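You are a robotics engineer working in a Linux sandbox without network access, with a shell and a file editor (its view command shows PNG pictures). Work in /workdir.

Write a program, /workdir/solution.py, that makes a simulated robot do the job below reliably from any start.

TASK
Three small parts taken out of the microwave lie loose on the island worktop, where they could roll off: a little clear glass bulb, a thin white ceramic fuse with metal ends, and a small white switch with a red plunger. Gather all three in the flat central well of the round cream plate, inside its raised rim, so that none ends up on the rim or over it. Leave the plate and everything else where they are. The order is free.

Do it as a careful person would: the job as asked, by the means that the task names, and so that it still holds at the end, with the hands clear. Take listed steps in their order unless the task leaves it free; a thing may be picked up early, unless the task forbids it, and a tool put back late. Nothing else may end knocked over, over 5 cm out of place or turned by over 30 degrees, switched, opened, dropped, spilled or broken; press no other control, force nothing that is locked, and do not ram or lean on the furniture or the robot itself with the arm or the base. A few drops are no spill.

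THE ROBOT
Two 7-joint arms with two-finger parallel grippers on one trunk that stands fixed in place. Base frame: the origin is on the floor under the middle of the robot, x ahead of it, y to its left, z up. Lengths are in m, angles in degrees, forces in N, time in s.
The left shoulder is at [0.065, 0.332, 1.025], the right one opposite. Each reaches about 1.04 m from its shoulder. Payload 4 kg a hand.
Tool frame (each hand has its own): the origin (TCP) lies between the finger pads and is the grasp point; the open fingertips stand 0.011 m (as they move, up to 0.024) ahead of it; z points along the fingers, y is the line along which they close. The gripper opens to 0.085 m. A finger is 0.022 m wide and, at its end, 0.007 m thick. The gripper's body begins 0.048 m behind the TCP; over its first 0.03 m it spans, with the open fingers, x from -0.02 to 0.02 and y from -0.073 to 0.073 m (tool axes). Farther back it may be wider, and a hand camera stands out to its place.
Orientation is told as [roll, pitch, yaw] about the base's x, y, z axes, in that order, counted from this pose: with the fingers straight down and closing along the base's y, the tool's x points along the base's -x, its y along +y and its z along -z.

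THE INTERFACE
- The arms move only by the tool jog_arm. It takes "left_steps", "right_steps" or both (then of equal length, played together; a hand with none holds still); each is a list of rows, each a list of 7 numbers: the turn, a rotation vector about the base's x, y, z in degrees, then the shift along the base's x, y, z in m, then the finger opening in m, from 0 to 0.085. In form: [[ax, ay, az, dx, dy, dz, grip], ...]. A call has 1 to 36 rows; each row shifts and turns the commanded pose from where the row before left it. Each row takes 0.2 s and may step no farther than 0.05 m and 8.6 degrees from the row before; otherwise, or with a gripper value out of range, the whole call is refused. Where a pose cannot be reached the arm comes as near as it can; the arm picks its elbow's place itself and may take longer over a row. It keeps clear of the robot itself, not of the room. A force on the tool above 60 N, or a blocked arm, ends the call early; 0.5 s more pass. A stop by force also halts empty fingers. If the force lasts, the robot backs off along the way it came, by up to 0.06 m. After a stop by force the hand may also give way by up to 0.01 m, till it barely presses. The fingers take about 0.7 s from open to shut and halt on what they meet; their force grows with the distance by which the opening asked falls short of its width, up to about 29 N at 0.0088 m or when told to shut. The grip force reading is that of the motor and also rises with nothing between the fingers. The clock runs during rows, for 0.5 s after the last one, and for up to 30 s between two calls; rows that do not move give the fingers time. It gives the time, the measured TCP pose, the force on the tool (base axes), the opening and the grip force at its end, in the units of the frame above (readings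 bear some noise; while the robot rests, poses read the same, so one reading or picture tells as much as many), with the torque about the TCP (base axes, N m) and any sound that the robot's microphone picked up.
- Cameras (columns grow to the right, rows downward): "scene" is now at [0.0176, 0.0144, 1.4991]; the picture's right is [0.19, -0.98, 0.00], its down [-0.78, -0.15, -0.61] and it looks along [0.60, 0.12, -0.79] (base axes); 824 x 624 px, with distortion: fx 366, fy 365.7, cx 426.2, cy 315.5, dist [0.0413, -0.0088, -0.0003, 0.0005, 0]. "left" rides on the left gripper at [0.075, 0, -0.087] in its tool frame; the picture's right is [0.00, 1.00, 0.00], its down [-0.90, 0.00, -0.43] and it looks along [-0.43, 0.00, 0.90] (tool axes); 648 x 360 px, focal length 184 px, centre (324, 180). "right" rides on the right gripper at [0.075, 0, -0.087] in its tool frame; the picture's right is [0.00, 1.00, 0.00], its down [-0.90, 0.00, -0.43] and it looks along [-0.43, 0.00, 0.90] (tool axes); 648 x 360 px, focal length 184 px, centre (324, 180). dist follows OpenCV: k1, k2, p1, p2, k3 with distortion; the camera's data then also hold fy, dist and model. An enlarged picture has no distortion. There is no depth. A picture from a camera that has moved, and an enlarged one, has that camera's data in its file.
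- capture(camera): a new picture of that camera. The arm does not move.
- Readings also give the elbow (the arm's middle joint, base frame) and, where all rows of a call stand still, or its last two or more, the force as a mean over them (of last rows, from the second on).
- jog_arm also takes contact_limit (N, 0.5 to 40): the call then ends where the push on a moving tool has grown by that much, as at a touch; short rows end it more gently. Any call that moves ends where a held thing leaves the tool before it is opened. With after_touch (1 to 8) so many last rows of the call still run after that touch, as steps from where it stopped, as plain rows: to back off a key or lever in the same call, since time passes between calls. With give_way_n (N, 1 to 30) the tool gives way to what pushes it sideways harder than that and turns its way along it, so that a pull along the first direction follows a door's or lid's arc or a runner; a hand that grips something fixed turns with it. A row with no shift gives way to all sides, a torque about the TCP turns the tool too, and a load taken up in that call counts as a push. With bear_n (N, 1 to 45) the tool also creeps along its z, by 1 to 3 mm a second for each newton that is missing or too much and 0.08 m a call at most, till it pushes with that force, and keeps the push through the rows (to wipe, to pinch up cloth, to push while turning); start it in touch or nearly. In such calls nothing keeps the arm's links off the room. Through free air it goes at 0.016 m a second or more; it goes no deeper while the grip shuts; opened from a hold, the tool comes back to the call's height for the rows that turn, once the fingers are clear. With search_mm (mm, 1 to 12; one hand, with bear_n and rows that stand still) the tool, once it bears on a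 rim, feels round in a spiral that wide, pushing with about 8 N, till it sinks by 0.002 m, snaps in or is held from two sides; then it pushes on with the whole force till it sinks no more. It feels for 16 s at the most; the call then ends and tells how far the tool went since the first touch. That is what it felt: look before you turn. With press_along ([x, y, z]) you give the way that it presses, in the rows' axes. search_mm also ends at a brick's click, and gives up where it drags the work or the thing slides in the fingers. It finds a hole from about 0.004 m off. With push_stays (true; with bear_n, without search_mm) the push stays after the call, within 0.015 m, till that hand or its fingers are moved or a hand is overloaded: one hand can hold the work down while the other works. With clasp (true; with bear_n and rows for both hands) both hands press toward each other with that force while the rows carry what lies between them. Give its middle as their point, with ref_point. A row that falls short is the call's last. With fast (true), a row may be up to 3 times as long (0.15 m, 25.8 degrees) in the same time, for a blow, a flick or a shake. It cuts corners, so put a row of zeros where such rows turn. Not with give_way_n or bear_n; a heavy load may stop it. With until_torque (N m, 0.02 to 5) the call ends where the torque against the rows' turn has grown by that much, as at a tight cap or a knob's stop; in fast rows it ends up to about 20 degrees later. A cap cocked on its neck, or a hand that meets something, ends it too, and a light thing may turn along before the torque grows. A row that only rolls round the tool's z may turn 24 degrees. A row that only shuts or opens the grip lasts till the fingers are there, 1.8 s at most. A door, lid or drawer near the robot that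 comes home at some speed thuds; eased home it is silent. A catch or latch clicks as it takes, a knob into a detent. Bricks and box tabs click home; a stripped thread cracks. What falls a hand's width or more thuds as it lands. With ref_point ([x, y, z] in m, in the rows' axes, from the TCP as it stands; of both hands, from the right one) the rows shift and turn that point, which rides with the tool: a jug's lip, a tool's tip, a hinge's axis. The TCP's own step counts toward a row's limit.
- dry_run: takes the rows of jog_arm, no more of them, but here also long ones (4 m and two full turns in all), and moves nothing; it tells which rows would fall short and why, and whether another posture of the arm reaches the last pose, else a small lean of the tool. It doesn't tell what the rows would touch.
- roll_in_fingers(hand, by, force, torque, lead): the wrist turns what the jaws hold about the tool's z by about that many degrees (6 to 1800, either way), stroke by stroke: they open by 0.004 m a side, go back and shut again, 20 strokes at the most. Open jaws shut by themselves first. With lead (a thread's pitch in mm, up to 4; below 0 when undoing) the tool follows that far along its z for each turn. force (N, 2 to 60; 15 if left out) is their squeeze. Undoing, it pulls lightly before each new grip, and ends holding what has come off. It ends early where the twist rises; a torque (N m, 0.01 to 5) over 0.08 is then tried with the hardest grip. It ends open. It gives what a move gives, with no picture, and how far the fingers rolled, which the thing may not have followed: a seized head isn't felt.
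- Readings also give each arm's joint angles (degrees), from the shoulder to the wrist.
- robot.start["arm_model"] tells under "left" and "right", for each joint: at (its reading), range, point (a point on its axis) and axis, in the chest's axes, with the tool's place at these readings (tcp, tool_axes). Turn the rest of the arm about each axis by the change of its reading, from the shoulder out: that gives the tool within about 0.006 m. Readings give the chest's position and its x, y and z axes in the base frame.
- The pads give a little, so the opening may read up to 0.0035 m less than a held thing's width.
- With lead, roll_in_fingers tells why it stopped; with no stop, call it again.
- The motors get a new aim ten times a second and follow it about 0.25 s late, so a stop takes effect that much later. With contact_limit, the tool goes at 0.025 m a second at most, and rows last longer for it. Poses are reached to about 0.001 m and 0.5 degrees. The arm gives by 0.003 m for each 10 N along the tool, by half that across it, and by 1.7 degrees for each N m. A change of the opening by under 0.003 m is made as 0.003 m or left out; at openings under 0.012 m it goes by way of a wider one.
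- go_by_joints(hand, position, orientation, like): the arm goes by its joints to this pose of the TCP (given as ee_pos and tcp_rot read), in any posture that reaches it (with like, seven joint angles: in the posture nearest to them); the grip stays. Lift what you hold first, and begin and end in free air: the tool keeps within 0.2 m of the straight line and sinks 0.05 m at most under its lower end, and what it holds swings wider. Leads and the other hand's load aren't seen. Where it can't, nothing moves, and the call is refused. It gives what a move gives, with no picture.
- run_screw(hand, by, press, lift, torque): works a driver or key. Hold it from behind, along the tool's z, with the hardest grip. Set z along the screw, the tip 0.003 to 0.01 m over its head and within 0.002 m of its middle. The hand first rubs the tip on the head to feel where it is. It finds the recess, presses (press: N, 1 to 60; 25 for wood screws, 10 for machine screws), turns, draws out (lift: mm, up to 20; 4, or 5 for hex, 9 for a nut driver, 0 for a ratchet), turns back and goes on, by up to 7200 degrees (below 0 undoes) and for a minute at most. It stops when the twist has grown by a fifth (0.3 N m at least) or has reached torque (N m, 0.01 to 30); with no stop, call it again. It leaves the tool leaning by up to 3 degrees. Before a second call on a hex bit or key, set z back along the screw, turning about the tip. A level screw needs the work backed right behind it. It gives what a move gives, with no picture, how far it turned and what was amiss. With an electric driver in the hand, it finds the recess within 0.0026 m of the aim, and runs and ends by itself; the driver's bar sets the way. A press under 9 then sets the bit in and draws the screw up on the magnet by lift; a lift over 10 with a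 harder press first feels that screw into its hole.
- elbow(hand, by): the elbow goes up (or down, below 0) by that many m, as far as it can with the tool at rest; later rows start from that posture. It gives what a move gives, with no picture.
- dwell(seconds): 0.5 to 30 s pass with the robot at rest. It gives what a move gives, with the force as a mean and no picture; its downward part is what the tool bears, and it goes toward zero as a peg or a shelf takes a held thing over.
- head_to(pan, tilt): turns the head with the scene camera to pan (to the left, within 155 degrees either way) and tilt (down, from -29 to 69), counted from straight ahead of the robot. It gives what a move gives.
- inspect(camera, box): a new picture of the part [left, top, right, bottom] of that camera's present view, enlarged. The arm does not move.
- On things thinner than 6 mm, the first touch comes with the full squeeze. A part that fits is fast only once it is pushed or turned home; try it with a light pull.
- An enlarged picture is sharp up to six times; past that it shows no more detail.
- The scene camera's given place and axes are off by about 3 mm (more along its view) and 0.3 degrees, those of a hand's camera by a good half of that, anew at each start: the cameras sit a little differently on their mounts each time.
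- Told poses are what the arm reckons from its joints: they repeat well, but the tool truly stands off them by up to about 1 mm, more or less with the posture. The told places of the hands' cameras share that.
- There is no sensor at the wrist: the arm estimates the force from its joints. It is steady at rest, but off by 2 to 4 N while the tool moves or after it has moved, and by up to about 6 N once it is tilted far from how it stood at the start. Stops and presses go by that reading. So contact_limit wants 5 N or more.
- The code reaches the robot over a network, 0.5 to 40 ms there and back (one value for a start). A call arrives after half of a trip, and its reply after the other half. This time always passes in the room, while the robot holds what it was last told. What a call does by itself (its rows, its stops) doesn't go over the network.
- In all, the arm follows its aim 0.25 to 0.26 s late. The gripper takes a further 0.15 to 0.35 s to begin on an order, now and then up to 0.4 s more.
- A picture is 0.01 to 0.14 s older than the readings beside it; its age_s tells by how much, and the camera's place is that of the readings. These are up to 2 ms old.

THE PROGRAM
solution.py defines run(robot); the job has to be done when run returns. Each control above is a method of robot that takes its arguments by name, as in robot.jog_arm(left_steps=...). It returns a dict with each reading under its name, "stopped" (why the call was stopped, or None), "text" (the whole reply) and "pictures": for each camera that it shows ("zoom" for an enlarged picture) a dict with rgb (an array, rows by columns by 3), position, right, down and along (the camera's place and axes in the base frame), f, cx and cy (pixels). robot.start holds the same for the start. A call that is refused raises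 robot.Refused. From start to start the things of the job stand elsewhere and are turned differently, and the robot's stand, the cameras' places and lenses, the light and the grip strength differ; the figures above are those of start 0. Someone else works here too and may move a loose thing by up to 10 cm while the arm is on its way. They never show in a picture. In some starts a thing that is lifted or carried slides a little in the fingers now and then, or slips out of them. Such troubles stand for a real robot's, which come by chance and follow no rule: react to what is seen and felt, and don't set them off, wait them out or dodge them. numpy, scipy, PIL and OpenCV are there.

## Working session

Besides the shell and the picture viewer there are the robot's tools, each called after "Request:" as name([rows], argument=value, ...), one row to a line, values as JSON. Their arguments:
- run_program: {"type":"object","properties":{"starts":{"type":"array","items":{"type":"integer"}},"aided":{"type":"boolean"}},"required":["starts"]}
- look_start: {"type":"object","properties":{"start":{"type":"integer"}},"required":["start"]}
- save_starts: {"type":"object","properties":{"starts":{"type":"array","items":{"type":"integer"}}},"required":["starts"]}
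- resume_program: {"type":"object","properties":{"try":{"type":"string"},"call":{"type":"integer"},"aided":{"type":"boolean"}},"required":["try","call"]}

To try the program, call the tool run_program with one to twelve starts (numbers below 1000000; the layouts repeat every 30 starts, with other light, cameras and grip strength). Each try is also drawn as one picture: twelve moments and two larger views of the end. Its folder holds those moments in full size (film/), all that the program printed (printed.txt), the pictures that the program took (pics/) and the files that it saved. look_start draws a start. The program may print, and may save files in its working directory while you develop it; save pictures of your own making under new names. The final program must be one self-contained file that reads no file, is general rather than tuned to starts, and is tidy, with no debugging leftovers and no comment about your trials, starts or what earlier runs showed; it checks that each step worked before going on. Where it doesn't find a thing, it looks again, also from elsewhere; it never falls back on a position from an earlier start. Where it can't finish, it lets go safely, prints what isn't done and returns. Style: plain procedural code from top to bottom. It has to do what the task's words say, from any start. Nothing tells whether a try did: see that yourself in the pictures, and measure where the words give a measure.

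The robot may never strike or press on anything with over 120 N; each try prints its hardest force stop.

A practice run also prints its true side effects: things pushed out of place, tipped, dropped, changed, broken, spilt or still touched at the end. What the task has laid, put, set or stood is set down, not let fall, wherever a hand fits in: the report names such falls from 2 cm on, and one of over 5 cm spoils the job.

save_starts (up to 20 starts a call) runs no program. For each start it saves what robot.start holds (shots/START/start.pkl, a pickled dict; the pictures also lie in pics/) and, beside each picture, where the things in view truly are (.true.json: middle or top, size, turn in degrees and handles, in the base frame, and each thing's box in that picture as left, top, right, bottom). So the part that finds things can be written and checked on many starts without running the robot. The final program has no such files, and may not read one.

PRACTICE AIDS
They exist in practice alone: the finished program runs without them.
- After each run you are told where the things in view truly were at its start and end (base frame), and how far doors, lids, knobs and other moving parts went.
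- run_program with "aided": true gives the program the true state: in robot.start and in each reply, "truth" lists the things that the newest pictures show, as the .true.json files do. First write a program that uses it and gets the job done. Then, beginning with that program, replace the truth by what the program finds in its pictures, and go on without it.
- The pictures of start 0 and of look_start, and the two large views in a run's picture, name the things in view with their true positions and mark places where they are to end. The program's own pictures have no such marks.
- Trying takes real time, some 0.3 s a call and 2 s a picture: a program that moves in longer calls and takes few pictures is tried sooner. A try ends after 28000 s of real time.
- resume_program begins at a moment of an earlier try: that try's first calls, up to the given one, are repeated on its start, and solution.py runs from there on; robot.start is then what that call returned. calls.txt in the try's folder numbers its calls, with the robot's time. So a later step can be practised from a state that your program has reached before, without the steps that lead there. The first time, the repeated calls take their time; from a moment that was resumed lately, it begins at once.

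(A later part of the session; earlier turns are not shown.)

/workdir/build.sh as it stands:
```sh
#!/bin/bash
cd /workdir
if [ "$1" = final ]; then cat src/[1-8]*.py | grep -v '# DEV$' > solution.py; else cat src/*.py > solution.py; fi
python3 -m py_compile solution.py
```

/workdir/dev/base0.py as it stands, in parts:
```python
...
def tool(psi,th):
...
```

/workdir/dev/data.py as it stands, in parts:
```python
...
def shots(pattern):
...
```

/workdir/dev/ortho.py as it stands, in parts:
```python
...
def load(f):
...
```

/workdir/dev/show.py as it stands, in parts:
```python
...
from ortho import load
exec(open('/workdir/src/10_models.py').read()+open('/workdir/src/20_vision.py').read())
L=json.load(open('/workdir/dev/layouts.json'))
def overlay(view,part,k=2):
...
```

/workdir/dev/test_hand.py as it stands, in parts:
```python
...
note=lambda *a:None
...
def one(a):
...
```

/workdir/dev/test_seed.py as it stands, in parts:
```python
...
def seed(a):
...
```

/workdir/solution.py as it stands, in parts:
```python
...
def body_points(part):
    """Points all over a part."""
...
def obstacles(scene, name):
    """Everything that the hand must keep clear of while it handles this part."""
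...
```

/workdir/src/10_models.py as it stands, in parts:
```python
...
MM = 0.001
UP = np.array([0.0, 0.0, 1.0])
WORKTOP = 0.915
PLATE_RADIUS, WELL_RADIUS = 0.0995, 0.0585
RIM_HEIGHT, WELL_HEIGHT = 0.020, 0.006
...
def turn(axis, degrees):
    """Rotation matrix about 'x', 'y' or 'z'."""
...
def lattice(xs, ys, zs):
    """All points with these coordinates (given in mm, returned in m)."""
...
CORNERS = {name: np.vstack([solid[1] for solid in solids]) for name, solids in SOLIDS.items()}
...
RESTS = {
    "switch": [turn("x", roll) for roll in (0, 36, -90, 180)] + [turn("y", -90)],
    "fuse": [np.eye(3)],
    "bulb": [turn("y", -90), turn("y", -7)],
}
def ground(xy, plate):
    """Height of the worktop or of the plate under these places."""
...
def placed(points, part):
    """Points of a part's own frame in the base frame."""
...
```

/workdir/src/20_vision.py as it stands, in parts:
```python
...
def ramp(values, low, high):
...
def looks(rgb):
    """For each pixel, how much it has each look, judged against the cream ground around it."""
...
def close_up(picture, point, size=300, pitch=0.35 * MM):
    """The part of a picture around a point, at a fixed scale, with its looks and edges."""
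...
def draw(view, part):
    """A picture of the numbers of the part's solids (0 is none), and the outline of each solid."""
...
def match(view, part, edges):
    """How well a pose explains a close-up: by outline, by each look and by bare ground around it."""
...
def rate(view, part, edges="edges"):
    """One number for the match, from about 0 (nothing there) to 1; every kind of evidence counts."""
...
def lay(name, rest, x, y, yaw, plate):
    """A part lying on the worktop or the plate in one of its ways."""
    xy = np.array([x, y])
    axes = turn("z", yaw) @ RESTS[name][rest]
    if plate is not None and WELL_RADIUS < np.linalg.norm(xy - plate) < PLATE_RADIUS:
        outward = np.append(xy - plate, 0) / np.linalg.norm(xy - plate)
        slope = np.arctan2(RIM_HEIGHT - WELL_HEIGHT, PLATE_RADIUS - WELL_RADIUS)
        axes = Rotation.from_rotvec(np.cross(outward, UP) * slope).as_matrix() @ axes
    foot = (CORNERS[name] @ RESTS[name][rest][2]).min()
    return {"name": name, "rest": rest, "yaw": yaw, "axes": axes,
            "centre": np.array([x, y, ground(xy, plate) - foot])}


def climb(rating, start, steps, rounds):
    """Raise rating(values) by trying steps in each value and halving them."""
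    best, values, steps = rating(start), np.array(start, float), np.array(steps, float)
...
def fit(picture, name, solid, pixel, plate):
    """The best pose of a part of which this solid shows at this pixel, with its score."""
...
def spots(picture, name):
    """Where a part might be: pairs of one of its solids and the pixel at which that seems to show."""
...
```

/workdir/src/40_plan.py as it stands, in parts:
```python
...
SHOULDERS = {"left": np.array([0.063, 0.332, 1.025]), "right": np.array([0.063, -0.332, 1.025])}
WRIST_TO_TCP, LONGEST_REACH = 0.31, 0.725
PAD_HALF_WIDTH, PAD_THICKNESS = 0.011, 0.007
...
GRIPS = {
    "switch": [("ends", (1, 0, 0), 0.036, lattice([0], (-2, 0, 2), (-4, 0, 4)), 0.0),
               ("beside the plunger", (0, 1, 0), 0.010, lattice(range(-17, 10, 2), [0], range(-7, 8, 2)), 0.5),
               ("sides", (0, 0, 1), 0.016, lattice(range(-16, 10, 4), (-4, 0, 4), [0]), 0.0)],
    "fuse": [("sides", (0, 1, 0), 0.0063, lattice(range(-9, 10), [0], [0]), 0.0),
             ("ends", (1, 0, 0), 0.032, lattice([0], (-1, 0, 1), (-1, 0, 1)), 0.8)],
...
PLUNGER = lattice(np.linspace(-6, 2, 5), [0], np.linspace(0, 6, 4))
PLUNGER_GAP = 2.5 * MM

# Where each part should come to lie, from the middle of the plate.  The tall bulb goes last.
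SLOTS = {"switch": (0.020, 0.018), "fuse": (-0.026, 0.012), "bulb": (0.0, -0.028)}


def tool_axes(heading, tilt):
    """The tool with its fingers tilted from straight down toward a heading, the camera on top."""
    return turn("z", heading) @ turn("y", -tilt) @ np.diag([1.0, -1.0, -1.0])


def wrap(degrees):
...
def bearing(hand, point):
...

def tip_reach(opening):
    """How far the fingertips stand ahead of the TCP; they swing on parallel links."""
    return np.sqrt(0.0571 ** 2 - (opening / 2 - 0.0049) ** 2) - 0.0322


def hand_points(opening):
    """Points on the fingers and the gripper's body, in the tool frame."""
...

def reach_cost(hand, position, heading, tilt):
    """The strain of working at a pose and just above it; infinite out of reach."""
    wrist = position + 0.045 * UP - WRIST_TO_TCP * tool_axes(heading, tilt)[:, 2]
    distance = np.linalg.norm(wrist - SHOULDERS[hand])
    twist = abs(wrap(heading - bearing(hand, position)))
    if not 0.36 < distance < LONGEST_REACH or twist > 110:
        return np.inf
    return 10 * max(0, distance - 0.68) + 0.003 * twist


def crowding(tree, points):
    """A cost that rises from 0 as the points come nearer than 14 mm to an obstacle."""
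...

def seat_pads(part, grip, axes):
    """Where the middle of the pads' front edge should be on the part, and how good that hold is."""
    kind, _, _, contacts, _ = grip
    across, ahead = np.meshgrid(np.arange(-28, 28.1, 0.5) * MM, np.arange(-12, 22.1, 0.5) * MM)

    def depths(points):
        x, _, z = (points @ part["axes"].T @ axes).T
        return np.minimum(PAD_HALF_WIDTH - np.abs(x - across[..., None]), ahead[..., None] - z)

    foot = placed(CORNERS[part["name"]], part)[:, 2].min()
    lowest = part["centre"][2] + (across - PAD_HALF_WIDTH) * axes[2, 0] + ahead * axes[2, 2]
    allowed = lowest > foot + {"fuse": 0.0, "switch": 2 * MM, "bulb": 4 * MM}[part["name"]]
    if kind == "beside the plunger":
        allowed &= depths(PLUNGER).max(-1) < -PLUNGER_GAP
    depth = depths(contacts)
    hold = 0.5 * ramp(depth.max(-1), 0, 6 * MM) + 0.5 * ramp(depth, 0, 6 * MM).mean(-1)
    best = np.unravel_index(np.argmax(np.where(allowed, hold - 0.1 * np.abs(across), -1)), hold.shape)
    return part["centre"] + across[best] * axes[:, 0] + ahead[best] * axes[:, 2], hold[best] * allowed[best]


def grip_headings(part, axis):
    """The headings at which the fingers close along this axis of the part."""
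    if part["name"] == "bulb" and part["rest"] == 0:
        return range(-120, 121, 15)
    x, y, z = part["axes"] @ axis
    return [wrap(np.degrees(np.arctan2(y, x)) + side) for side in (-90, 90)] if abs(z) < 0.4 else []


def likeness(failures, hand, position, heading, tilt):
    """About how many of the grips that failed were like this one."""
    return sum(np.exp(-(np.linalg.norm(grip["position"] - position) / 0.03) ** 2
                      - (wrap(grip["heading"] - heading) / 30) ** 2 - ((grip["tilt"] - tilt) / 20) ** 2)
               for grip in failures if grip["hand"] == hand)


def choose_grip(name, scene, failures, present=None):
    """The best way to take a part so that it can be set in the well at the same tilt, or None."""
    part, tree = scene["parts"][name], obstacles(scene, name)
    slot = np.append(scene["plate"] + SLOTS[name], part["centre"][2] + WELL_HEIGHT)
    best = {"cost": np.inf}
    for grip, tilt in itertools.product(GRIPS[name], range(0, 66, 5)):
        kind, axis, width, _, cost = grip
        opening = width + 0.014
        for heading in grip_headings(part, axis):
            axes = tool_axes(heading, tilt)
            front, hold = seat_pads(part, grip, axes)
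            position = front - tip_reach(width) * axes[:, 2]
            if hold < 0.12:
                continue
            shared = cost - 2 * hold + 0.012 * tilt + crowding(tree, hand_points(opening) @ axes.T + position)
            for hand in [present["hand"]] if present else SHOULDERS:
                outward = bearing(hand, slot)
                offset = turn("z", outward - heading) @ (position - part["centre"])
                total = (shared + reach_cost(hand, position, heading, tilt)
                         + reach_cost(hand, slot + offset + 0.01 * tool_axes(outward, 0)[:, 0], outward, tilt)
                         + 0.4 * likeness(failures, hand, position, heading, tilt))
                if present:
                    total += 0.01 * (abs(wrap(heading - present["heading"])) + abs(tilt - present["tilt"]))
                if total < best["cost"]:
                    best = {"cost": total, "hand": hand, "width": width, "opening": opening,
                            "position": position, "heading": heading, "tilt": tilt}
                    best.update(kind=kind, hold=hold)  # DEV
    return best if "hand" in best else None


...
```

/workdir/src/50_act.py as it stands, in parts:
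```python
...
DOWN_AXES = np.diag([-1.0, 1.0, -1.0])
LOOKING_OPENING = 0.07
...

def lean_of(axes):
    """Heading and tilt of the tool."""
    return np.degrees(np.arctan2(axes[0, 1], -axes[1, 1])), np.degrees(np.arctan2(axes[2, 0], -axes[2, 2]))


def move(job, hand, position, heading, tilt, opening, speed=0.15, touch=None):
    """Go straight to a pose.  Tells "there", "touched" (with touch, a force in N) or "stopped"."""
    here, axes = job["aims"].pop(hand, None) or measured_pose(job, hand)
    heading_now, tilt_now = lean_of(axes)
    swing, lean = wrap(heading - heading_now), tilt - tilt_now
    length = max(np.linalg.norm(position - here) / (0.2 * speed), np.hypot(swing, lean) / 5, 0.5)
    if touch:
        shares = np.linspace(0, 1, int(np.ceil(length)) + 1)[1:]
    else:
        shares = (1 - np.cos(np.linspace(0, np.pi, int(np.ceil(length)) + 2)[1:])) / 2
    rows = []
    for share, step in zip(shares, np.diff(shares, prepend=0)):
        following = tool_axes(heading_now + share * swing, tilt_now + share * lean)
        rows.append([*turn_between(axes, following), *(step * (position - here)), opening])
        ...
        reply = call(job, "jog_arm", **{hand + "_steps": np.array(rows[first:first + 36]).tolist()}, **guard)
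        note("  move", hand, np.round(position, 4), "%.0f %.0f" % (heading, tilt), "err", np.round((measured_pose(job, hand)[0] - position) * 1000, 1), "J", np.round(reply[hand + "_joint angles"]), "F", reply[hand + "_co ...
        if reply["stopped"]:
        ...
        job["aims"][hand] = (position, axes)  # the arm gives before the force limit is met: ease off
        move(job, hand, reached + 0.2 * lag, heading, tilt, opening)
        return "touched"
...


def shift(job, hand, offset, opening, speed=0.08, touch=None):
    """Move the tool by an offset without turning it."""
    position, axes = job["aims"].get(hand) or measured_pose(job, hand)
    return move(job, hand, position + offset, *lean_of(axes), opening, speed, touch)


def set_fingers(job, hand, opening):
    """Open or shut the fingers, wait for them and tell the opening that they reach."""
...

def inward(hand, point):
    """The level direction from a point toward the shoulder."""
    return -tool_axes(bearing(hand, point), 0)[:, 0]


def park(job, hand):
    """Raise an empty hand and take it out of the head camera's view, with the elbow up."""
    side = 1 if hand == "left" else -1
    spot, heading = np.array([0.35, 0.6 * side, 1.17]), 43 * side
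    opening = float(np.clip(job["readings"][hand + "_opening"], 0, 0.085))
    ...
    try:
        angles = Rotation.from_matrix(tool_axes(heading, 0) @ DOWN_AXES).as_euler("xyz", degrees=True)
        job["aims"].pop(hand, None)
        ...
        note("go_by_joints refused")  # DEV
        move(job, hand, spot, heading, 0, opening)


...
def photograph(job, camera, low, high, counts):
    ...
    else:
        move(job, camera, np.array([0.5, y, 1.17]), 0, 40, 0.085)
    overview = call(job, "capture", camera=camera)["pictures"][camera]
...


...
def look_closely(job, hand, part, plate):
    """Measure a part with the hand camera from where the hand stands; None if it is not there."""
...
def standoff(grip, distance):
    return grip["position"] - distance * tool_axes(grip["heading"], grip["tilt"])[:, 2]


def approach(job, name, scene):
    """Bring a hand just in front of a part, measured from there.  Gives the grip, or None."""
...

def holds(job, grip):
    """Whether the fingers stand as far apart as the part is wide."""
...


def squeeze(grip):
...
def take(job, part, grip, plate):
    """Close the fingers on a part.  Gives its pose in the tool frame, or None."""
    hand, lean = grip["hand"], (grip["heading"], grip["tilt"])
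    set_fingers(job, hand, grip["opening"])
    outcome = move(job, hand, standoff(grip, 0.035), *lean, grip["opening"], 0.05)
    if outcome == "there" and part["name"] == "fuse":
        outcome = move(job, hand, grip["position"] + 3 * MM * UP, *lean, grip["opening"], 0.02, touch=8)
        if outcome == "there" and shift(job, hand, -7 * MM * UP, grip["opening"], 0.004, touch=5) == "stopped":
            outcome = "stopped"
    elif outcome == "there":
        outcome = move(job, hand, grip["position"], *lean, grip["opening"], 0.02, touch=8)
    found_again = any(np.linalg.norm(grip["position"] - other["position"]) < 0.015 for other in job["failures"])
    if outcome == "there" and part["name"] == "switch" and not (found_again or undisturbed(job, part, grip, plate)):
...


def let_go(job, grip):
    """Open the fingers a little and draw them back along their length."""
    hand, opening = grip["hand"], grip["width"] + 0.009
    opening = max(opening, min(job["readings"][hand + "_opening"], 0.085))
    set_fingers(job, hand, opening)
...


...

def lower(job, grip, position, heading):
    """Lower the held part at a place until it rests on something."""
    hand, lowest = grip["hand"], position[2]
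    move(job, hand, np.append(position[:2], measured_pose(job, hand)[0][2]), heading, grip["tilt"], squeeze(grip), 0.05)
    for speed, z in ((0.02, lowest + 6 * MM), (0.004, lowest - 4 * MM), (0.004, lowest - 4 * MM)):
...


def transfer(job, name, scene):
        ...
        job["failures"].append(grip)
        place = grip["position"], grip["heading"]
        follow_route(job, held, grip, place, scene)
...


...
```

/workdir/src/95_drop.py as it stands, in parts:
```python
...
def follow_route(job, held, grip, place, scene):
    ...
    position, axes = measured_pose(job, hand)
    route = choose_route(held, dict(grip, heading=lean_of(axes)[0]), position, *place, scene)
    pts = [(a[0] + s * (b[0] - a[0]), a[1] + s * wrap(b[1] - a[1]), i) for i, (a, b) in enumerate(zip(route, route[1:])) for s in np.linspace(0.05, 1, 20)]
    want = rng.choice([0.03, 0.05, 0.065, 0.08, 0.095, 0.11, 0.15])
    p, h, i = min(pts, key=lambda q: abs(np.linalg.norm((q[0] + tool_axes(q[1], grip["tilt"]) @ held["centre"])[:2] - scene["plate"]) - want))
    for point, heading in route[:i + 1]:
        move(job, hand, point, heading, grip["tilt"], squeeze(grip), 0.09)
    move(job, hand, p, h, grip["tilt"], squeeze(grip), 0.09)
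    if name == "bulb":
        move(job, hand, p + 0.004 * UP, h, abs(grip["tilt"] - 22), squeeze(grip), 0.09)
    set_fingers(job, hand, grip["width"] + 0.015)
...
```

View /tmp/a.png

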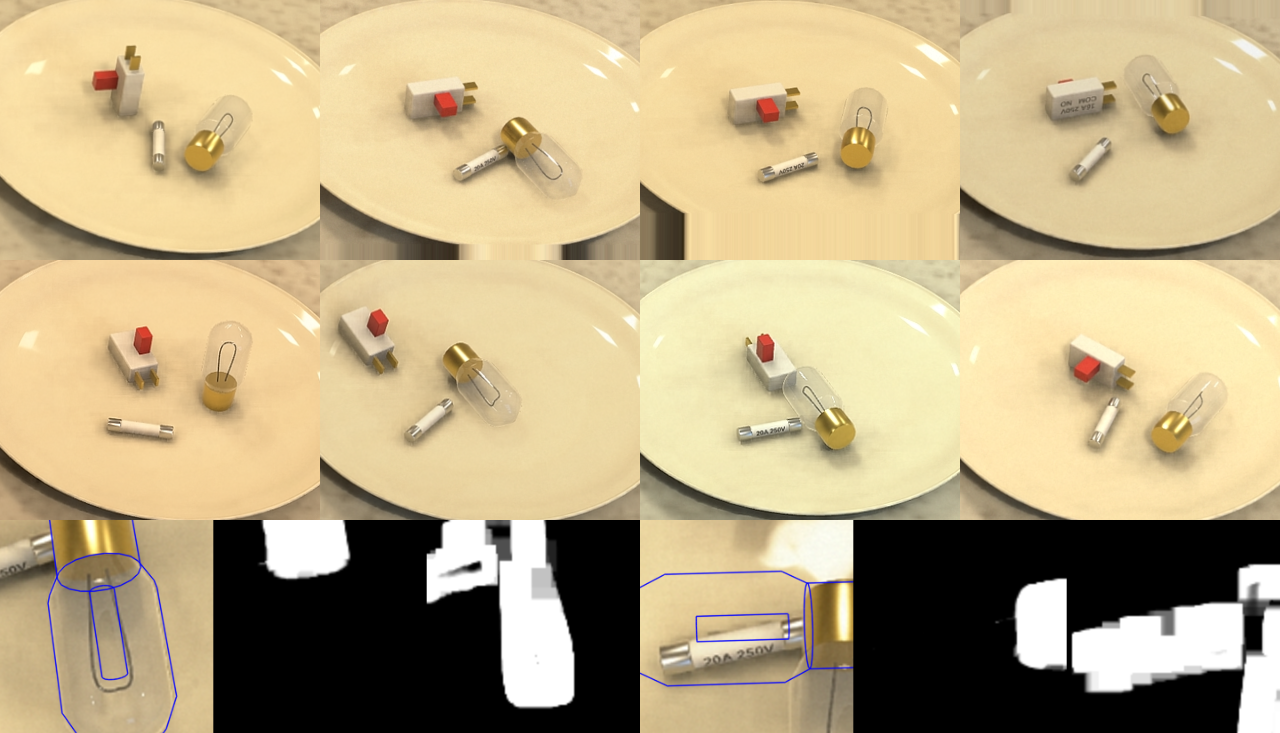

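```bash
cd /workdir && cp -r src src_v011 && python3 - <<'EOF'
def edit(p,pairs):
    s=open(p).read()
    for a,b in pairs:
        assert s.count(a)==1,(a,s.count(a))
        s=s.replace(a,b)
    open(p,'w').write(s)
edit('src/10_models.py',[('"bulb": [turn("y", -90), turn("y", -7)],','"bulb": [turn("y", -90), np.eye(3)],')])
edit('src/20_vision.py',[('''    xy = np.array([x, y])
    axes = turn("z", yaw) @ RESTS[name][rest]
    if plate is not None and WELL_RADIUS < np.linalg.norm(xy - plate) < PLATE_RADIUS:
        outward = np.append(xy - plate, 0) / np.linalg.norm(xy - plate)
        slope = np.arctan2(RIM_HEIGHT - WELL_HEIGHT, PLATE_RADIUS - WELL_RADIUS)
        axes = Rotation.from_rotvec(np.cross(outward, UP) * slope).as_matrix() @ axes
    foot = (CORNERS[name] @ RESTS[name][rest][2]).min()
    return {"name": name, "rest": rest, "yaw": yaw, "axes": axes,
            "centre": np.array([x, y, ground(xy, plate) - foot])}
''','''    xy = np.array([x, y])
    axes, height = turn("z", yaw) @ RESTS[name][rest], ground(xy, plate)
    radius = np.inf if plate is None else np.linalg.norm(xy - plate)
    if WELL_RADIUS - 0.012 < radius < PLATE_RADIUS:
        outward = (xy - plate) / radius
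        span = np.array([radius - 0.012, min(radius + 0.012, PLATE_RADIUS - MM)])
        heights = ground(plate + span[:, None] * outward, plate)
        slope = np.arctan2(np.ptp(heights), np.ptp(span))
        axes = Rotation.from_rotvec(np.cross([*outward, 0], UP) * slope).as_matrix() @ axes
        height = np.interp(radius, span, heights)
    foot = (CORNERS[name] @ RESTS[name][rest][2]).min()
    return {"name": name, "rest": rest, "yaw": yaw, "axes": axes, "centre": np.array([x, y, height - foot])}
''')])
edit('src/40_plan.py',[
('''def tool_axes(heading, tilt):
    """The tool with its fingers tilted from straight down toward a heading, the camera on top."""
    return turn("z", heading) @ turn("y", -tilt) @ np.diag([1.0, -1.0, -1.0])
''','''def tool_axes(heading, tilt=0, bank=0):
    """The tool for a lean: fingers tilted from straight down toward a heading, camera on top, banked sideways."""
    return turn("z", heading) @ turn("x", bank) @ turn("y", -tilt) @ np.diag([1.0, -1.0, -1.0])


def lean_of(axes):
    """Heading, tilt and bank of the tool."""
    return np.degrees([np.arctan2(axes[0, 1], -axes[1, 1]), np.arctan2(axes[2, 0], -axes[2, 2]), -np.arcsin(axes[2, 1])])
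'''),
('''def reach_cost(hand, position, heading, tilt):
    """The strain of working at a pose and just above it; infinite out of reach."""
    wrist = position + 0.045 * UP - WRIST_TO_TCP * tool_axes(heading, tilt)[:, 2]
    distance = np.linalg.norm(wrist - SHOULDERS[hand])
    twist = abs(wrap(heading - bearing(hand, position)))
''','''def reach_cost(hand, position, lean):
    """The strain of working at a pose and just above it; infinite out of reach."""
    wrist = position + 0.045 * UP - WRIST_TO_TCP * tool_axes(*lean)[:, 2]
    distance = np.linalg.norm(wrist - SHOULDERS[hand])
    twist = abs(wrap(lean[0] - bearing(hand, position)))
'''),
('def seat_pads(part, grip, axes):','def seat_pads(part, grip, axes, plate):'),
('    kind, _, _, contacts, _ = grip\n','    kind, _, width, contacts, _ = grip\n'),
('''    foot = placed(CORNERS[part["name"]], part)[:, 2].min()
    lowest = part["centre"][2] + (across - PAD_HALF_WIDTH) * axes[2, 0] + ahead * axes[2, 2]
    allowed = lowest > foot + {"fuse": 0.0, "switch": 2 * MM, "bulb": 4 * MM}[part["name"]]
''','''    fronts = part["centre"] + across[..., None] * axes[:, 0] + ahead[..., None] * axes[:, 2]
    outer = (width + PLAY) / 2 + PAD_THICKNESS
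    tips = fronts[..., None, :] + lattice((-1, 1), (-1, 1), [0]) / MM * [PAD_HALF_WIDTH, outer, 0] @ axes.T
    under = plate if np.linalg.norm(part["centre"][:2] - plate) < PLATE_RADIUS else None
    allowed = (tips[..., 2] - ground(tips[..., :2], under)).min(-1) > TIP_CLEARANCE[part["name"]]
'''),
('''    return part["centre"] + across[best] * axes[:, 0] + ahead[best] * axes[:, 2], hold[best] * allowed[best]
''','''    return fronts[best], hold[best] * allowed[best]
'''),
('''PLUNGER_GAP = 2.5 * MM
''','''PLUNGER_GAP = 2.5 * MM
PLAY = 0.014  # how much wider than the part the fingers stand as they close in
TIP_CLEARANCE = {"switch": 2 * MM, "fuse": 0.0, "bulb": 4 * MM}
'''),
('''def grip_headings(part, axis):
    """The headings at which the fingers close along this axis of the part."""
    if part["name"] == "bulb" and part["rest"] == 0:
        return range(-120, 121, 15)
    x, y, z = part["axes"] @ axis
    return [wrap(np.degrees(np.arctan2(y, x)) + side) for side in (-90, 90)] if abs(z) < 0.4 else []


def likeness(failures, hand, position, heading, tilt):
    """About how many of the grips that failed were like this one."""
    return sum(np.exp(-(np.linalg.norm(grip["position"] - position) / 0.03) ** 2
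                      - (wrap(grip["heading"] - heading) / 30) ** 2 - ((grip["tilt"] - tilt) / 20) ** 2)
               for grip in failures if grip["hand"] == hand)
''','''def grip_leans(part, axis):
    """The leans at which the fingers close along this axis of the part."""
    if part["name"] == "bulb" and part["rest"] == 0:
        ways = [(heading, 0) for heading in range(-120, 121, 15)]
    else:
        ways = [(np.degrees(np.arctan2(-x, y)), np.degrees(np.arcsin(z)))
                for x, y, z in (part["axes"] @ axis, -part["axes"] @ axis) if abs(z) < 0.4]
    return [np.array([heading, tilt, bank]) for heading, bank in ways for tilt in range(0, 66, 5)]


def swing(lean, other):
    """The degrees by which two leans differ."""
    return np.abs(wrap(np.subtract(lean, other))).sum()


def likeness(failures, hand, position, lean):
    """About how many of the grips that failed were like this one."""
    return sum(np.exp(-(np.linalg.norm(grip["position"] - position) / 0.03) ** 2 - (swing(grip["lean"], lean) / 25) ** 2)
               for grip in failures if grip["hand"] == hand)
''')])
s=open('src/40_plan.py').read()
i=s.index('    for grip, tilt in itertools.product(GRIPS[name]')
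s=s[:i]+'''    for grip in GRIPS[name]:
        _, axis, width, _, cost = grip
        for lean in grip_leans(part, axis):
            axes, tilt = tool_axes(*lean), lean[1]
            front, hold = seat_pads(part, grip, axes, scene["plate"])
            position = front - tip_reach(width) * axes[:, 2]
            if hold < 0.12:
                continue
            shared = cost - 2 * hold + 0.012 * tilt + crowding(tree, hand_points(width + PLAY) @ axes.T + position)
            for hand in [present["hand"]] if present else SHOULDERS:
                outward = bearing(hand, slot)
                over_slot = slot + turn("z", outward - lean[0]) @ (position - part["centre"]) - 0.01 * inward(hand, slot)
                total = (shared + reach_cost(hand, position, lean) + reach_cost(hand, over_slot, (outward, tilt))
                         + 0.4 * likeness(failures, hand, position, lean))
                if present:
                    total += 0.01 * swing(lean, present["lean"])
                if total < best["cost"]:
                    best = {"cost": total, "hand": hand, "width": width, "position": position, "lean": lean}
                    best.update(kind=grip[0], hold=hold, heading=lean[0], tilt=tilt)  # DEV
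    return best if "hand" in best else None


def choose_place(held, grip, scene):
    """The TCP position and lean that set the held part in the well with most room, or None."""
    name, tree = held["name"], obstacles(scene, held["name"])
    corners = placed(CORNERS[name], held)
    points = np.vstack([hand_points(grip["width"] + RELEASE), body_points(held)])
    best = (np.inf, None, None)
    outward = bearing(grip["hand"], np.append(scene["plate"], WORKTOP))
    for heading in outward + np.arange(-75, 76, 15):
        lean = np.array([heading, grip["lean"][1], 0])
        axes = tool_axes(*lean)
        middle = axes @ held["centre"]
        for x, y, _ in lattice(range(-36, 37, 6), range(-36, 37, 6), [0]):
            room = WELL_RADIUS - np.hypot(*((corners @ axes.T - middle)[:, :2] + [x, y]).T).max()
            position = np.append(scene["plate"] + [x, y] - middle[:2],
                                 WORKTOP + WELL_HEIGHT - (corners @ axes[2]).min())
            cost = 5 * ramp(room, 0.016, 0.0) ** 2 + 20 * np.linalg.norm(np.subtract(SLOTS[name], [x, y]))
            if room > 4 * MM and cost < best[0]:
                cost += reach_cost(grip["hand"], position, lean) + crowding(tree, points @ axes.T + position)
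                if cost < best[0]:
                    best = (cost, position, lean)
    return best[1:] if np.isfinite(best[0]) else None


def choose_route(held, grip, start, goal, scene):
    """Waypoints between two poses (position, lean) for a low carry that keeps clear of everything known."""
    tree = obstacles(scene, held["name"])
    points = np.vstack([hand_points(grip["width"]), body_points(held)])
    foot = (placed(CORNERS[held["name"]], held) @ tool_axes(*goal[1])[2]).min()
    aside = np.cross(UP, goal[0] - start[0]) / (np.linalg.norm(goal[0] - start[0]) + 1e-6)
    halfway = start[1] + wrap(goal[1] - start[1]) / 2
    routes = []
    for height, swerve in itertools.product((0.034, 0.044, 0.075), (0, 0.04, -0.04, 0.08, -0.08)):
        first, last = (np.append(position[:2], WORKTOP + height - foot) for position, _ in (start, goal))
        route = [(first, start[1]), ((first + last) / 2 + swerve * aside, halfway), (last, goal[1])]
        swept = [points @ tool_axes(*(a[1] + share * wrap(b[1] - a[1]))).T + a[0] + share * (b[0] - a[0])
                 for a, b in zip(route, route[1:]) for share in np.linspace(0, 1, 20)]
        cost = crowding(tree, np.vstack(swept)) + 20 * height + 4 * abs(swerve) - 2 * swerve * aside[0]
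        if swerve:
            cost += reach_cost(grip["hand"], route[1][0] - height * UP, halfway)
        routes.append((cost, route))
    return min(routes, key=lambda entry: entry[0])[1]


'''
s=s.replace('''PLAY = 0.014  # how much wider than the part the fingers stand as they close in
''','''PLAY, RELEASE = 0.014, 0.009  # how much wider than the part the fingers open to take it and to let it go
''')
s=s.replace('''def tip_reach(opening):''','''def inward(hand, point):
    """The level direction from a point toward the shoulder."""
    return -tool_axes(bearing(hand, point))[:, 0]


def tip_reach(opening):''')
open('src/40_plan.py','w').write(s)

edit('src/50_act.py',[
('''def lean_of(axes):
    """Heading and tilt of the tool."""
    return np.degrees(np.arctan2(axes[0, 1], -axes[1, 1])), np.degrees(np.arctan2(axes[2, 0], -axes[2, 2]))


''',''),
('''def inward(hand, point):
    """The level direction from a point toward the shoulder."""
    return -tool_axes(bearing(hand, point), 0)[:, 0]


''',''),
('def move(job, hand, position, heading, tilt, opening,','def move(job, hand, position, lean, opening,'),
('''    heading_now, tilt_now = lean_of(axes)
    swing, lean = wrap(heading - heading_now), tilt - tilt_now
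    length = max(np.linalg.norm(position - here) / (0.2 * speed), np.hypot(swing, lean) / 5, 0.5)
''','''    change = wrap(lean - lean_of(axes))
    length = max(np.linalg.norm(position - here) / (0.2 * speed), np.linalg.norm(change) / 4.5, 0.5)
'''),
('tool_axes(heading_now + share * swing, tilt_now + share * lean)','tool_axes(*(lean - (1 - share) * change))'),
('"%.0f %.0f" % (heading, tilt)','"%.0f %.0f %.0f" % tuple(lean)'),
('reached + 0.2 * lag, heading, tilt, opening','reached + 0.2 * lag, lean, opening'),
('position + offset, *lean_of(axes), opening','position + offset, lean_of(axes), opening'),
('spot, heading = np.array([0.35, 0.6 * side, 1.17]), 43 * side','spot, lean = np.array([0.35, 0.6 * side, 1.17]), (43 * side, 0, 0)'),
('tool_axes(heading, 0) @ DOWN_AXES','tool_axes(*lean) @ DOWN_AXES'),
('move(job, hand, spot, heading, 0, opening)','move(job, hand, spot, lean, opening)'),
('np.array([0.5, y, 1.17]), 0, 40, 0.085)','np.array([0.5, y, 1.17]), (0, 40, 0), 0.085)'),
('tool_axes(grip["heading"], grip["tilt"])[:, 2]','tool_axes(*grip["lean"])[:, 2]'),
('''    hand, lean = grip["hand"], (grip["heading"], grip["tilt"])
    set_fingers(job, hand, grip["opening"])
    outcome = move(job, hand, standoff(grip, 0.035), *lean, grip["opening"], 0.05)
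    if outcome == "there" and part["name"] == "fuse":
        outcome = move(job, hand, grip["position"] + 3 * MM * UP, *lean, grip["opening"], 0.02, touch=8)
        if outcome == "there" and shift(job, hand, -7 * MM * UP, grip["opening"], 0.004, touch=5) == "stopped":
            outcome = "stopped"
    elif outcome == "there":
        outcome = move(job, hand, grip["position"], *lean, grip["opening"], 0.02, touch=8)
''','''    hand, lean, opening = grip["hand"], grip["lean"], grip["width"] + PLAY
    set_fingers(job, hand, opening)
    outcome = move(job, hand, standoff(grip, 0.035), lean, opening, 0.05)
    if outcome == "there" and part["name"] == "fuse":  # so thin that the fingertips must touch the ground
        outcome = move(job, hand, grip["position"] + 3 * MM * UP, lean, opening, 0.02, touch=8)
        if outcome == "there" and shift(job, hand, -7 * MM * UP, opening, 0.004, touch=5) == "stopped":
            outcome = "stopped"
    elif outcome == "there":
        outcome = move(job, hand, grip["position"], lean, opening, 0.02, touch=8)
'''),
('''    hand, opening = grip["hand"], grip["width"] + 0.009
''','''    hand, opening = grip["hand"], grip["width"] + RELEASE
'''),
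('''    route = choose_route(held, dict(grip, heading=lean_of(axes)[0]), position, *place, scene)
    return all(move(job, hand, point, heading, grip["tilt"], squeeze(grip), 0.09) == "there" and holds(job, grip)
               for point, heading in route)
''','''    route = choose_route(held, grip, (position, lean_of(axes)), place, scene)
    return all(move(job, hand, *pose, squeeze(grip), 0.09) == "there" and holds(job, grip) for pose in route)
'''),
('def lower(job, grip, position, heading):','def lower(job, grip, position, lean):'),
('[0][2]), heading, grip["tilt"], squeeze(grip), 0.05)','[0][2]), lean, squeeze(grip), 0.05)'),
('place = grip["position"], grip["heading"]','place = grip["position"], grip["lean"]'),
('lean_of(axes)[0])\n        let_go','lean_of(axes))\n        let_go'),
])
s=open('src/50_act.py').read()
i=s.index('def approach('); j=s.index('def holds(')
s=s[:i]+'''def take_in(scene, seen):
    """Put a close measurement of a part into the scene."""
    error = (seen["centre"] - scene["parts"][seen["name"]]["centre"]) * [1, 1, 0]
    if np.linalg.norm(error) < 0.016:  # the head camera's error, which the neighbours share
        scene["plate"], scene["clutter"] = scene["plate"] + error[:2], scene["clutter"] + error
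        scene["parts"] = {name: dict(part, centre=part["centre"] + error) for name, part in scene["parts"].items()}
    scene["parts"][seen["name"]] = seen


def approach(job, name, scene):
    """Bring a hand just in front of a part, till two looks from there agree.  Gives the grip, or None."""
    grip = choose_grip(name, scene, job["failures"])
    if grip is None:
        return None
    hand = grip["hand"]
    above = standoff(grip, 0.05) + 0.07 * (UP + inward(hand, grip["position"]))
    outcome = move(job, hand, above, grip["lean"], LOOKING_OPENING)
    for look in range(5):
        note("grip", {k: np.round(v, 4).tolist() if not isinstance(v, str) else v for k, v in grip.items()})  # DEV
        if outcome == "there":
            outcome = move(job, hand, standoff(grip, 0.05), grip["lean"], LOOKING_OPENING, 0.08)
        seen = outcome == "there" and look_closely(job, hand, scene["parts"][name], scene["plate"])
        if not seen:
            break
        take_in(scene, seen)
        better = choose_grip(name, scene, job["failures"], grip)
        if better is None:
            break
        change, turned = np.linalg.norm(better["position"] - grip["position"]), swing(better["lean"], grip["lean"])
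        grip = better
        if look > 0 and change < 3 * MM and turned < 4 + 2 * look:
            return grip
        if change > 0.02 or turned > 20:
            shift(job, hand, 0.04 * UP + 0.02 * inward(hand, grip["position"]), LOOKING_OPENING)
    job["failures"].append(grip)
    return None


'''+s[j:]
open('src/50_act.py','w').write(s)
edit('src/95_drop.py',[
('choose_route(held, dict(grip, heading=lean_of(axes)[0]), position, *place, scene)','choose_route(held, grip, (position, lean_of(axes)), place, scene)'),
('tool_axes(q[1], grip["tilt"])','tool_axes(*q[1])'),
('point, heading, grip["tilt"], sq','point, heading, sq'),
('p, h, grip["tilt"], sq','p, h, sq'),
('h, abs(grip["tilt"] - 22), sq','(h[0], abs(h[1] - 22), 0), sq'),
('[0.03, 0.05, 0.065, 0.08, 0.095, 0.11, 0.15]','[0.05, 0.065, 0.075, 0.085, 0.09, 0.11, 0.15]')])
EOF
./build.sh && export OMP_NUM_THREADS=1 OPENBLAS_NUM_THREADS=1 && cat > dev/test_plan.py <<'EOF'
import sys,time; sys.path.insert(0,'/workdir')
from solution import *
rng=np.random.default_rng(0)
for l in [(30,20,10),(-100,60,-15)]: assert np.allclose(lean_of(tool_axes(*l)),l)
plate=np.array([0.70,0.0])
for name,rests in (('switch',(0,1,2,3,4)),('fuse',(0,)),('bulb',(1,))):
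    for rest in rests:
        out=[]; t=time.time()
        for k in range(14):
            r=rng.uniform(0.04,0.09); a=rng.uniform(0,6.28)
            part=lay(name,rest,*(plate+r*np.array([np.cos(a),np.sin(a)])),rng.uniform(0,360),plate)
            g=choose_grip(name,{'plate':plate,'parts':{name:part},'clutter':np.zeros((0,3))},[])
            if g:
                ax=dict((x[0],x[1]) for x in GRIPS[name])[g['kind']]; assert abs(abs(tool_axes(*g['lean'])[:,1]@part['axes']@ax)-1)<1e-6
            out.append('%d:%s'%(r*1000,'NONE' if not g else '%s,t%d,b%d,h%.1f'%(g['kind'][0],g['tilt'],g['lean'][2],g['hold'])))
        print(name,rest,'%.2fs'%((time.time()-t)/14),*out)
EOF
python3 dev/test_plan.py; python3 dev/test_hand.py '012*' bulb 8 | cut -c1-150
```

```text
switch 0 0.32s 71:b,t35,b18,h0.3 40:b,t20,b0,h0.5 70:b,t50,b-17,h0.3 86:b,t40,b-17,h0.3 82:b,t25,b17,h0.3 48:e,t35,b0,h0.6 54:b,t25,b4,h0.3 46:b,t25,b0,h0.6 70:b,t20,b12,h0.4 89:e,t20,b-18,h0.8 74:b,t35,b18,h0.4 76:b,t50,b-18,h0.4 64:b,t25,b-3,h0.4 57:e,t25,b0,h0.7
switch 1 0.14s 69:e,t25,b17,h0.5 84:e,t20,b14,h0.7 44:e,t20,b0,h0.5 51:e,t35,b1,h0.7 56:e,t30,b-2,h0.8 79:e,t25,b8,h0.7 60:e,t25,b8,h0.7 69:e,t40,b12,h0.7 49:e,t25,b-2,h0.5 45:e,t30,b0,h0.7 62:e,t25,b11,h0.6 61:e,t30,b-8,h0.7 87:e,t25,b5,h0.7 64:e,t20,b0,h0.7
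switch 2 0.16s 60:s,t35,b-1,h0.5 86:e,t30,b14,h0.3 86:e,t30,b17,h0.3 83:e,t35,b-18,h0.2 47:s,t45,b0,h0.4 81:e,t20,b0,h0.8 80:e,t30,b-10,h0.2 66:s,t30,b-1,h0.4 42:s,t25,b0,h0.5 41:e,t35,b0,h0.3 77:e,t25,b16,h0.2 43:e,t35,b0,h0.3 57:s,t55,b1,h0.5 68:s,t35,b1,h0.4
switch 3 0.33s 84:b,t30,b11,h0.6 54:b,t25,b-1,h0.6 80:e,t20,b-2,h0.6 60:e,t25,b-4,h0.7 87:e,t25,b-7,h0.6 69:e,t25,b-5,h0.7 60:b,t20,b-8,h0.6 81:e,t30,b16,h0.7 40:e,t45,b0,h0.8 72:e,t25,b16,h0.4 87:e,t30,b1,h0.7 42:b,t25,b0,h0.6 64:e,t30,b-4,h0.7 55:e,t25,b6,h0.5
switch 4 0.35s 84:b,t25,b-16,h0.5 89:b,t45,b13,h0.5 84:b,t25,b-14,h0.5 87:b,t25,b-16,h0.5 83:b,t50,b11,h0.5 73:b,t30,b-5,h0.5 59:b,t25,b-8,h0.5 68:b,t25,b15,h0.5 66:b,t45,b9,h0.5 68:b,t35,b17,h0.5 88:b,t25,b-18,h0.5 49:b,t25,b0,h0.5 68:b,t25,b-13,h0.5 43:s,t30,b0,h0.8
fuse 0 0.16s 48:s,t30,b1,h0.2 76:s,t15,b17,h0.3 83:s,t25,b-6,h0.6 78:s,t20,b-18,h0.2 43:s,t35,b0,h0.2 71:s,t30,b16,h0.2 73:e,t10,b14,h0.1 63:s,t30,b-12,h0.2 44:s,t35,b0,h0.2 80:s,t15,b0,h0.7 49:s,t35,b1,h0.2 64:s,t15,b-13,h0.2 72:s,t20,b-15,h0.3 81:s,t15,b-6,h0.6
bulb 1 0.08s 89:s,t20,b-18,h0.7 61:s,t20,b-11,h0.4 75:s,t35,b-1,h0.5 56:s,t25,b-3,h0.5 58:s,t20,b6,h0.4 45:s,t30,b0,h0.5 77:s,t15,b-18,h0.6 75:s,t25,b-15,h0.6 82:s,t25,b6,h0.4 88:s,t35,b-18,h0.5 85:s,t25,b-12,h0.4 75:s,t25,b-3,h0.4 68:s,t25,b16,h0.3 43:s,t40,b0,h0.5
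start114/232 n=1 MISSED | 0.59 r1 ba0.96 br0.90 ou0.41 wi0.76
start114/235 n=1 MISSED | 0.63 r1 ba0.94 br0.92 ou0.43 wi0.86
start118/300 n=1 MISSED | 0.46 r0 ba0.73 br0.67 ou0.34 wi0.66
start118/303 n=1 MISSED | 0.44 r0 ba0.77 br0.68 ou0.34 wi0.58
start118/307 n=1 MISSED
start117/227 n=1 0.59 r0 ba0.95 br0.50 ou0.56 wi0.89 e=[-1.1  1.6] dy=0
start115/226 n=1 0.60 r1 ba0.89 br0.81 ou0.41 wi0.94 e=[-2.4  0.2] dy=0
start123/298 n=1 0.61 r1 ba1.00 br0.77 ou0.41 wi0.97 e=[-1.6 -0.2] dy=0
25 scores [0.   0.   0.66 0.73]
```

```bash
cd /workdir && export OMP_NUM_THREADS=1 OPENBLAS_NUM_THREADS=1; cat > dev/test_lying.py <<'EOF'
import sys; sys.path.insert(0,'/workdir/dev')
from data import *
from show import *
ims=[]; seen={}
for s in shots(sys.argv[1]):
    h=s['cam']
    if s['kind']!='zoom' or h=='scene' or 'bulb' not in s['now'] or s['r'][h+'_opening']<0.06: continue
    t=s['known']['bulb']; run=s['file'].split('/')[3]
    if t['tilt']<60 or np.linalg.norm(np.array(s['r'][h+'_ee_pos'])-t['centre'])>0.085 or seen.get(run,0)>=2: continue
    seen[run]=seen.get(run,0)+1
    p=load(s['file']); pl=np.array(s['known']['plate']['top'][:2]); v=close_up(p,np.array(t['centre']))
    f=lambda q:rate(v,lay('bulb',1,*q,pl))
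    g=max(([*t['centre'][:2],y] for y in range(0,360,5)),key=lambda q:rate(v,lay('bulb',1,*q,pl),'soft edges'))
    sc,q=climb(f,g,[2*MM,2*MM,4],4); r=lay('bulb',1,*q,pl)
    p['looks']=looks(p['rgb']); b=max([fit(p,'bulb',*x,pl) for x in spots(p,'bulb')],key=lambda r:r['score'])
    print(run,'%.2f'%sc,{k:round(float(x),2) for k,x in match(v,r,'edges').items()},np.round((q[:2]-t['centre'][:2])*1000,1),round(q[2]),'| found %.2f'%(b['score']+.02),b.get('rest'),round(b.get('yaw',0)))
    ims.append(overlay(v,r,2)[120:480,120:480])
while len(ims)%4: ims.append(0*ims[0])
cv2.imwrite('/tmp/a.png',np.vstack([np.hstack(ims[i:i+4]) for i in range(0,min(8,len(ims)),4)]))
EOF
python3 dev/test_lying.py '012*'
```

```text
012_start113 0.68 {'outline': 0.46, 'bare': 0.99, 'brass': 0.84, 'wire': 0.96} [1.5 0. ] 43 | found 0.68 1 42
012_start113 0.69 {'outline': 0.48, 'bare': 0.99, 'brass': 0.85, 'wire': 0.96} [ 1.8 -0.3] 42 | found 0.69 1 42
012_start114 0.57 {'outline': 0.31, 'bare': 0.91, 'brass': 0.81, 'wire': 0.96} [-1. -1.] 216 | found 0.61 1 130
012_start114 0.59 {'outline': 0.36, 'bare': 0.9, 'brass': 0.79, 'wire': 0.95} [-1.5 -0.3] 213 | found 0.65 1 124
012_start115 0.62 {'outline': 0.41, 'bare': 0.9, 'brass': 0.81, 'wire': 0.94} [-2.2  0. ] 40 | found 0.62 1 42
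012_start115 0.66 {'outline': 0.46, 'bare': 0.93, 'brass': 0.83, 'wire': 0.93} [-2.2  0.3] 41 | found 0.66 1 42
012_start118 0.68 {'outline': 0.45, 'bare': 0.99, 'brass': 0.86, 'wire': 0.96} [0.5 1. ] 262 | found 0.68 1 262
012_start118 0.69 {'outline': 0.47, 'bare': 0.99, 'brass': 0.87, 'wire': 0.97} [0. 1.] 261 | found 0.70 1 262
012_start123 0.64 {'outline': 0.42, 'bare': 0.99, 'brass': 0.77, 'wire': 0.96} [-1.5 -0.3] 26 | found 0.63 1 26
012_start123 0.63 {'outline': 0.41, 'bare': 0.99, 'brass': 0.78, 'wire': 0.96} [-1.5  0. ] 27 | found 0.60 1 28
```

View /tmp/a.png

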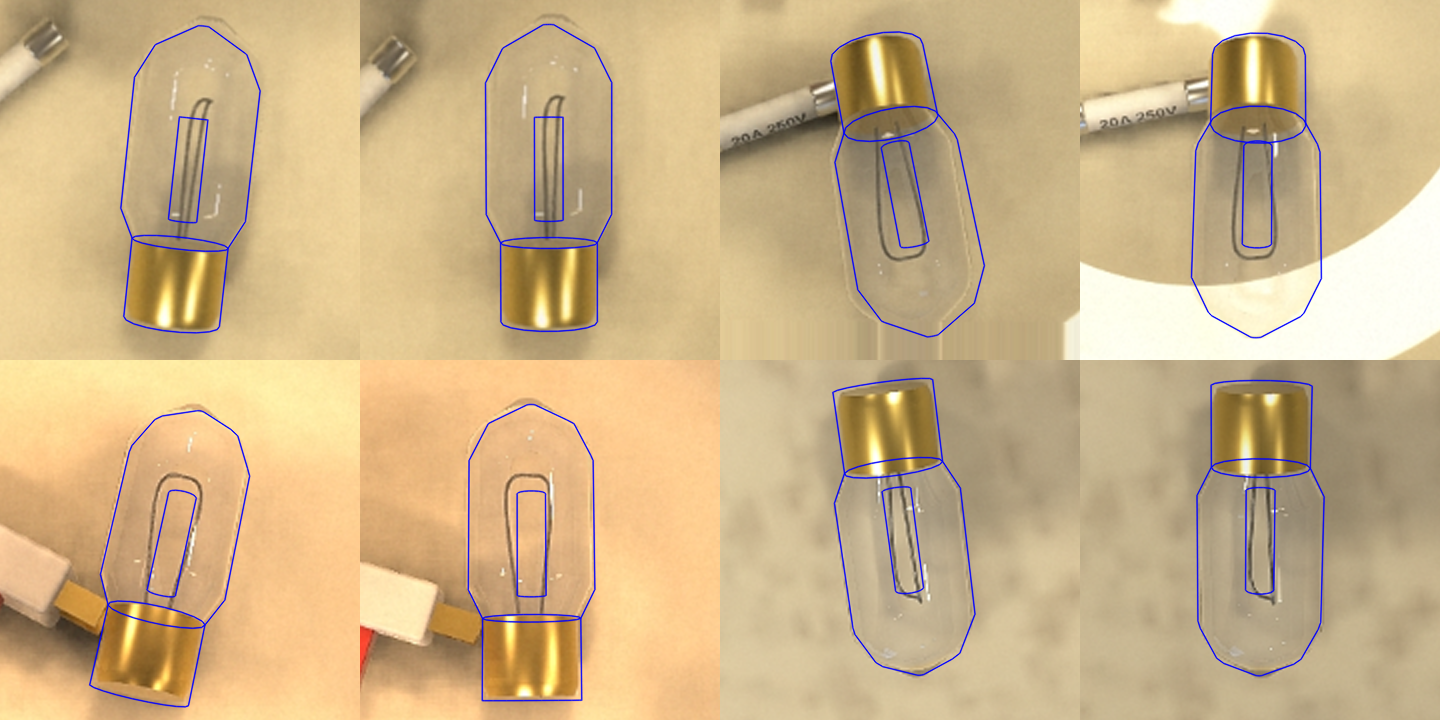

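```bash
cd /workdir && export OMP_NUM_THREADS=1 OPENBLAS_NUM_THREADS=1; cat > /tmp/t.py <<'EOF'
import sys; sys.path.insert(0,'/workdir/dev')
from data import *
from show import *
import random
out={'scene':[], 'hand':[]}; false=[]
S=[s for s in shots('01[012]*') if s['kind']=='zoom' and 'bulb' in s['now']]
random.seed(0); 
for s in random.sample(S,260)+[s for s in S if 'start114' in s['file'] and s['cam']=='right' and s['r']['right_opening']>0.06][-2:]:
    h=s['cam']; t=s['known']['bulb']
    if h!='scene' and (s['r'][h+'_opening']<0.06 or np.linalg.norm(np.array(s['r'][h+'_ee_pos'])-t['centre'])>0.095): continue
    p=load(s['file']); pl=np.array(s['known']['plate']['top'][:2]); p['looks']=looks(p['rgb'])
    R=[fit(p,'bulb',*x,pl) for x in spots(p,'bulb')]; R=[r for r in R if r['score']>0.5]
    if not R: continue
    r=max(R,key=lambda r:r['score']); v=close_up(p,r['centre']); lab,_=draw(v,r)
    w=v['looks']['white'][lab==2].mean()
    (out['scene' if h=='scene' else 'hand'] if np.linalg.norm(r['centre']-t['centre'])<0.02 else false).append(round(float(w),2))
for k,v in out.items(): print(k,len(v),np.percentile(v,[10,50,75,90,100]))
print(false)
EOF
python3 /tmp/t.py
```

```text
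scene 35 [0.36  0.44  0.555 0.696 0.74 ]
hand 5 [0.072 0.12  0.16  0.562 0.83 ]
[0.5, 0.87, 0.5]
```

```bash
cd /workdir && sed -i 's/^note=lambda.*/note=lambda *a:None/' dev/test_hand.py && ./build.sh
```

```text
(no output)
```

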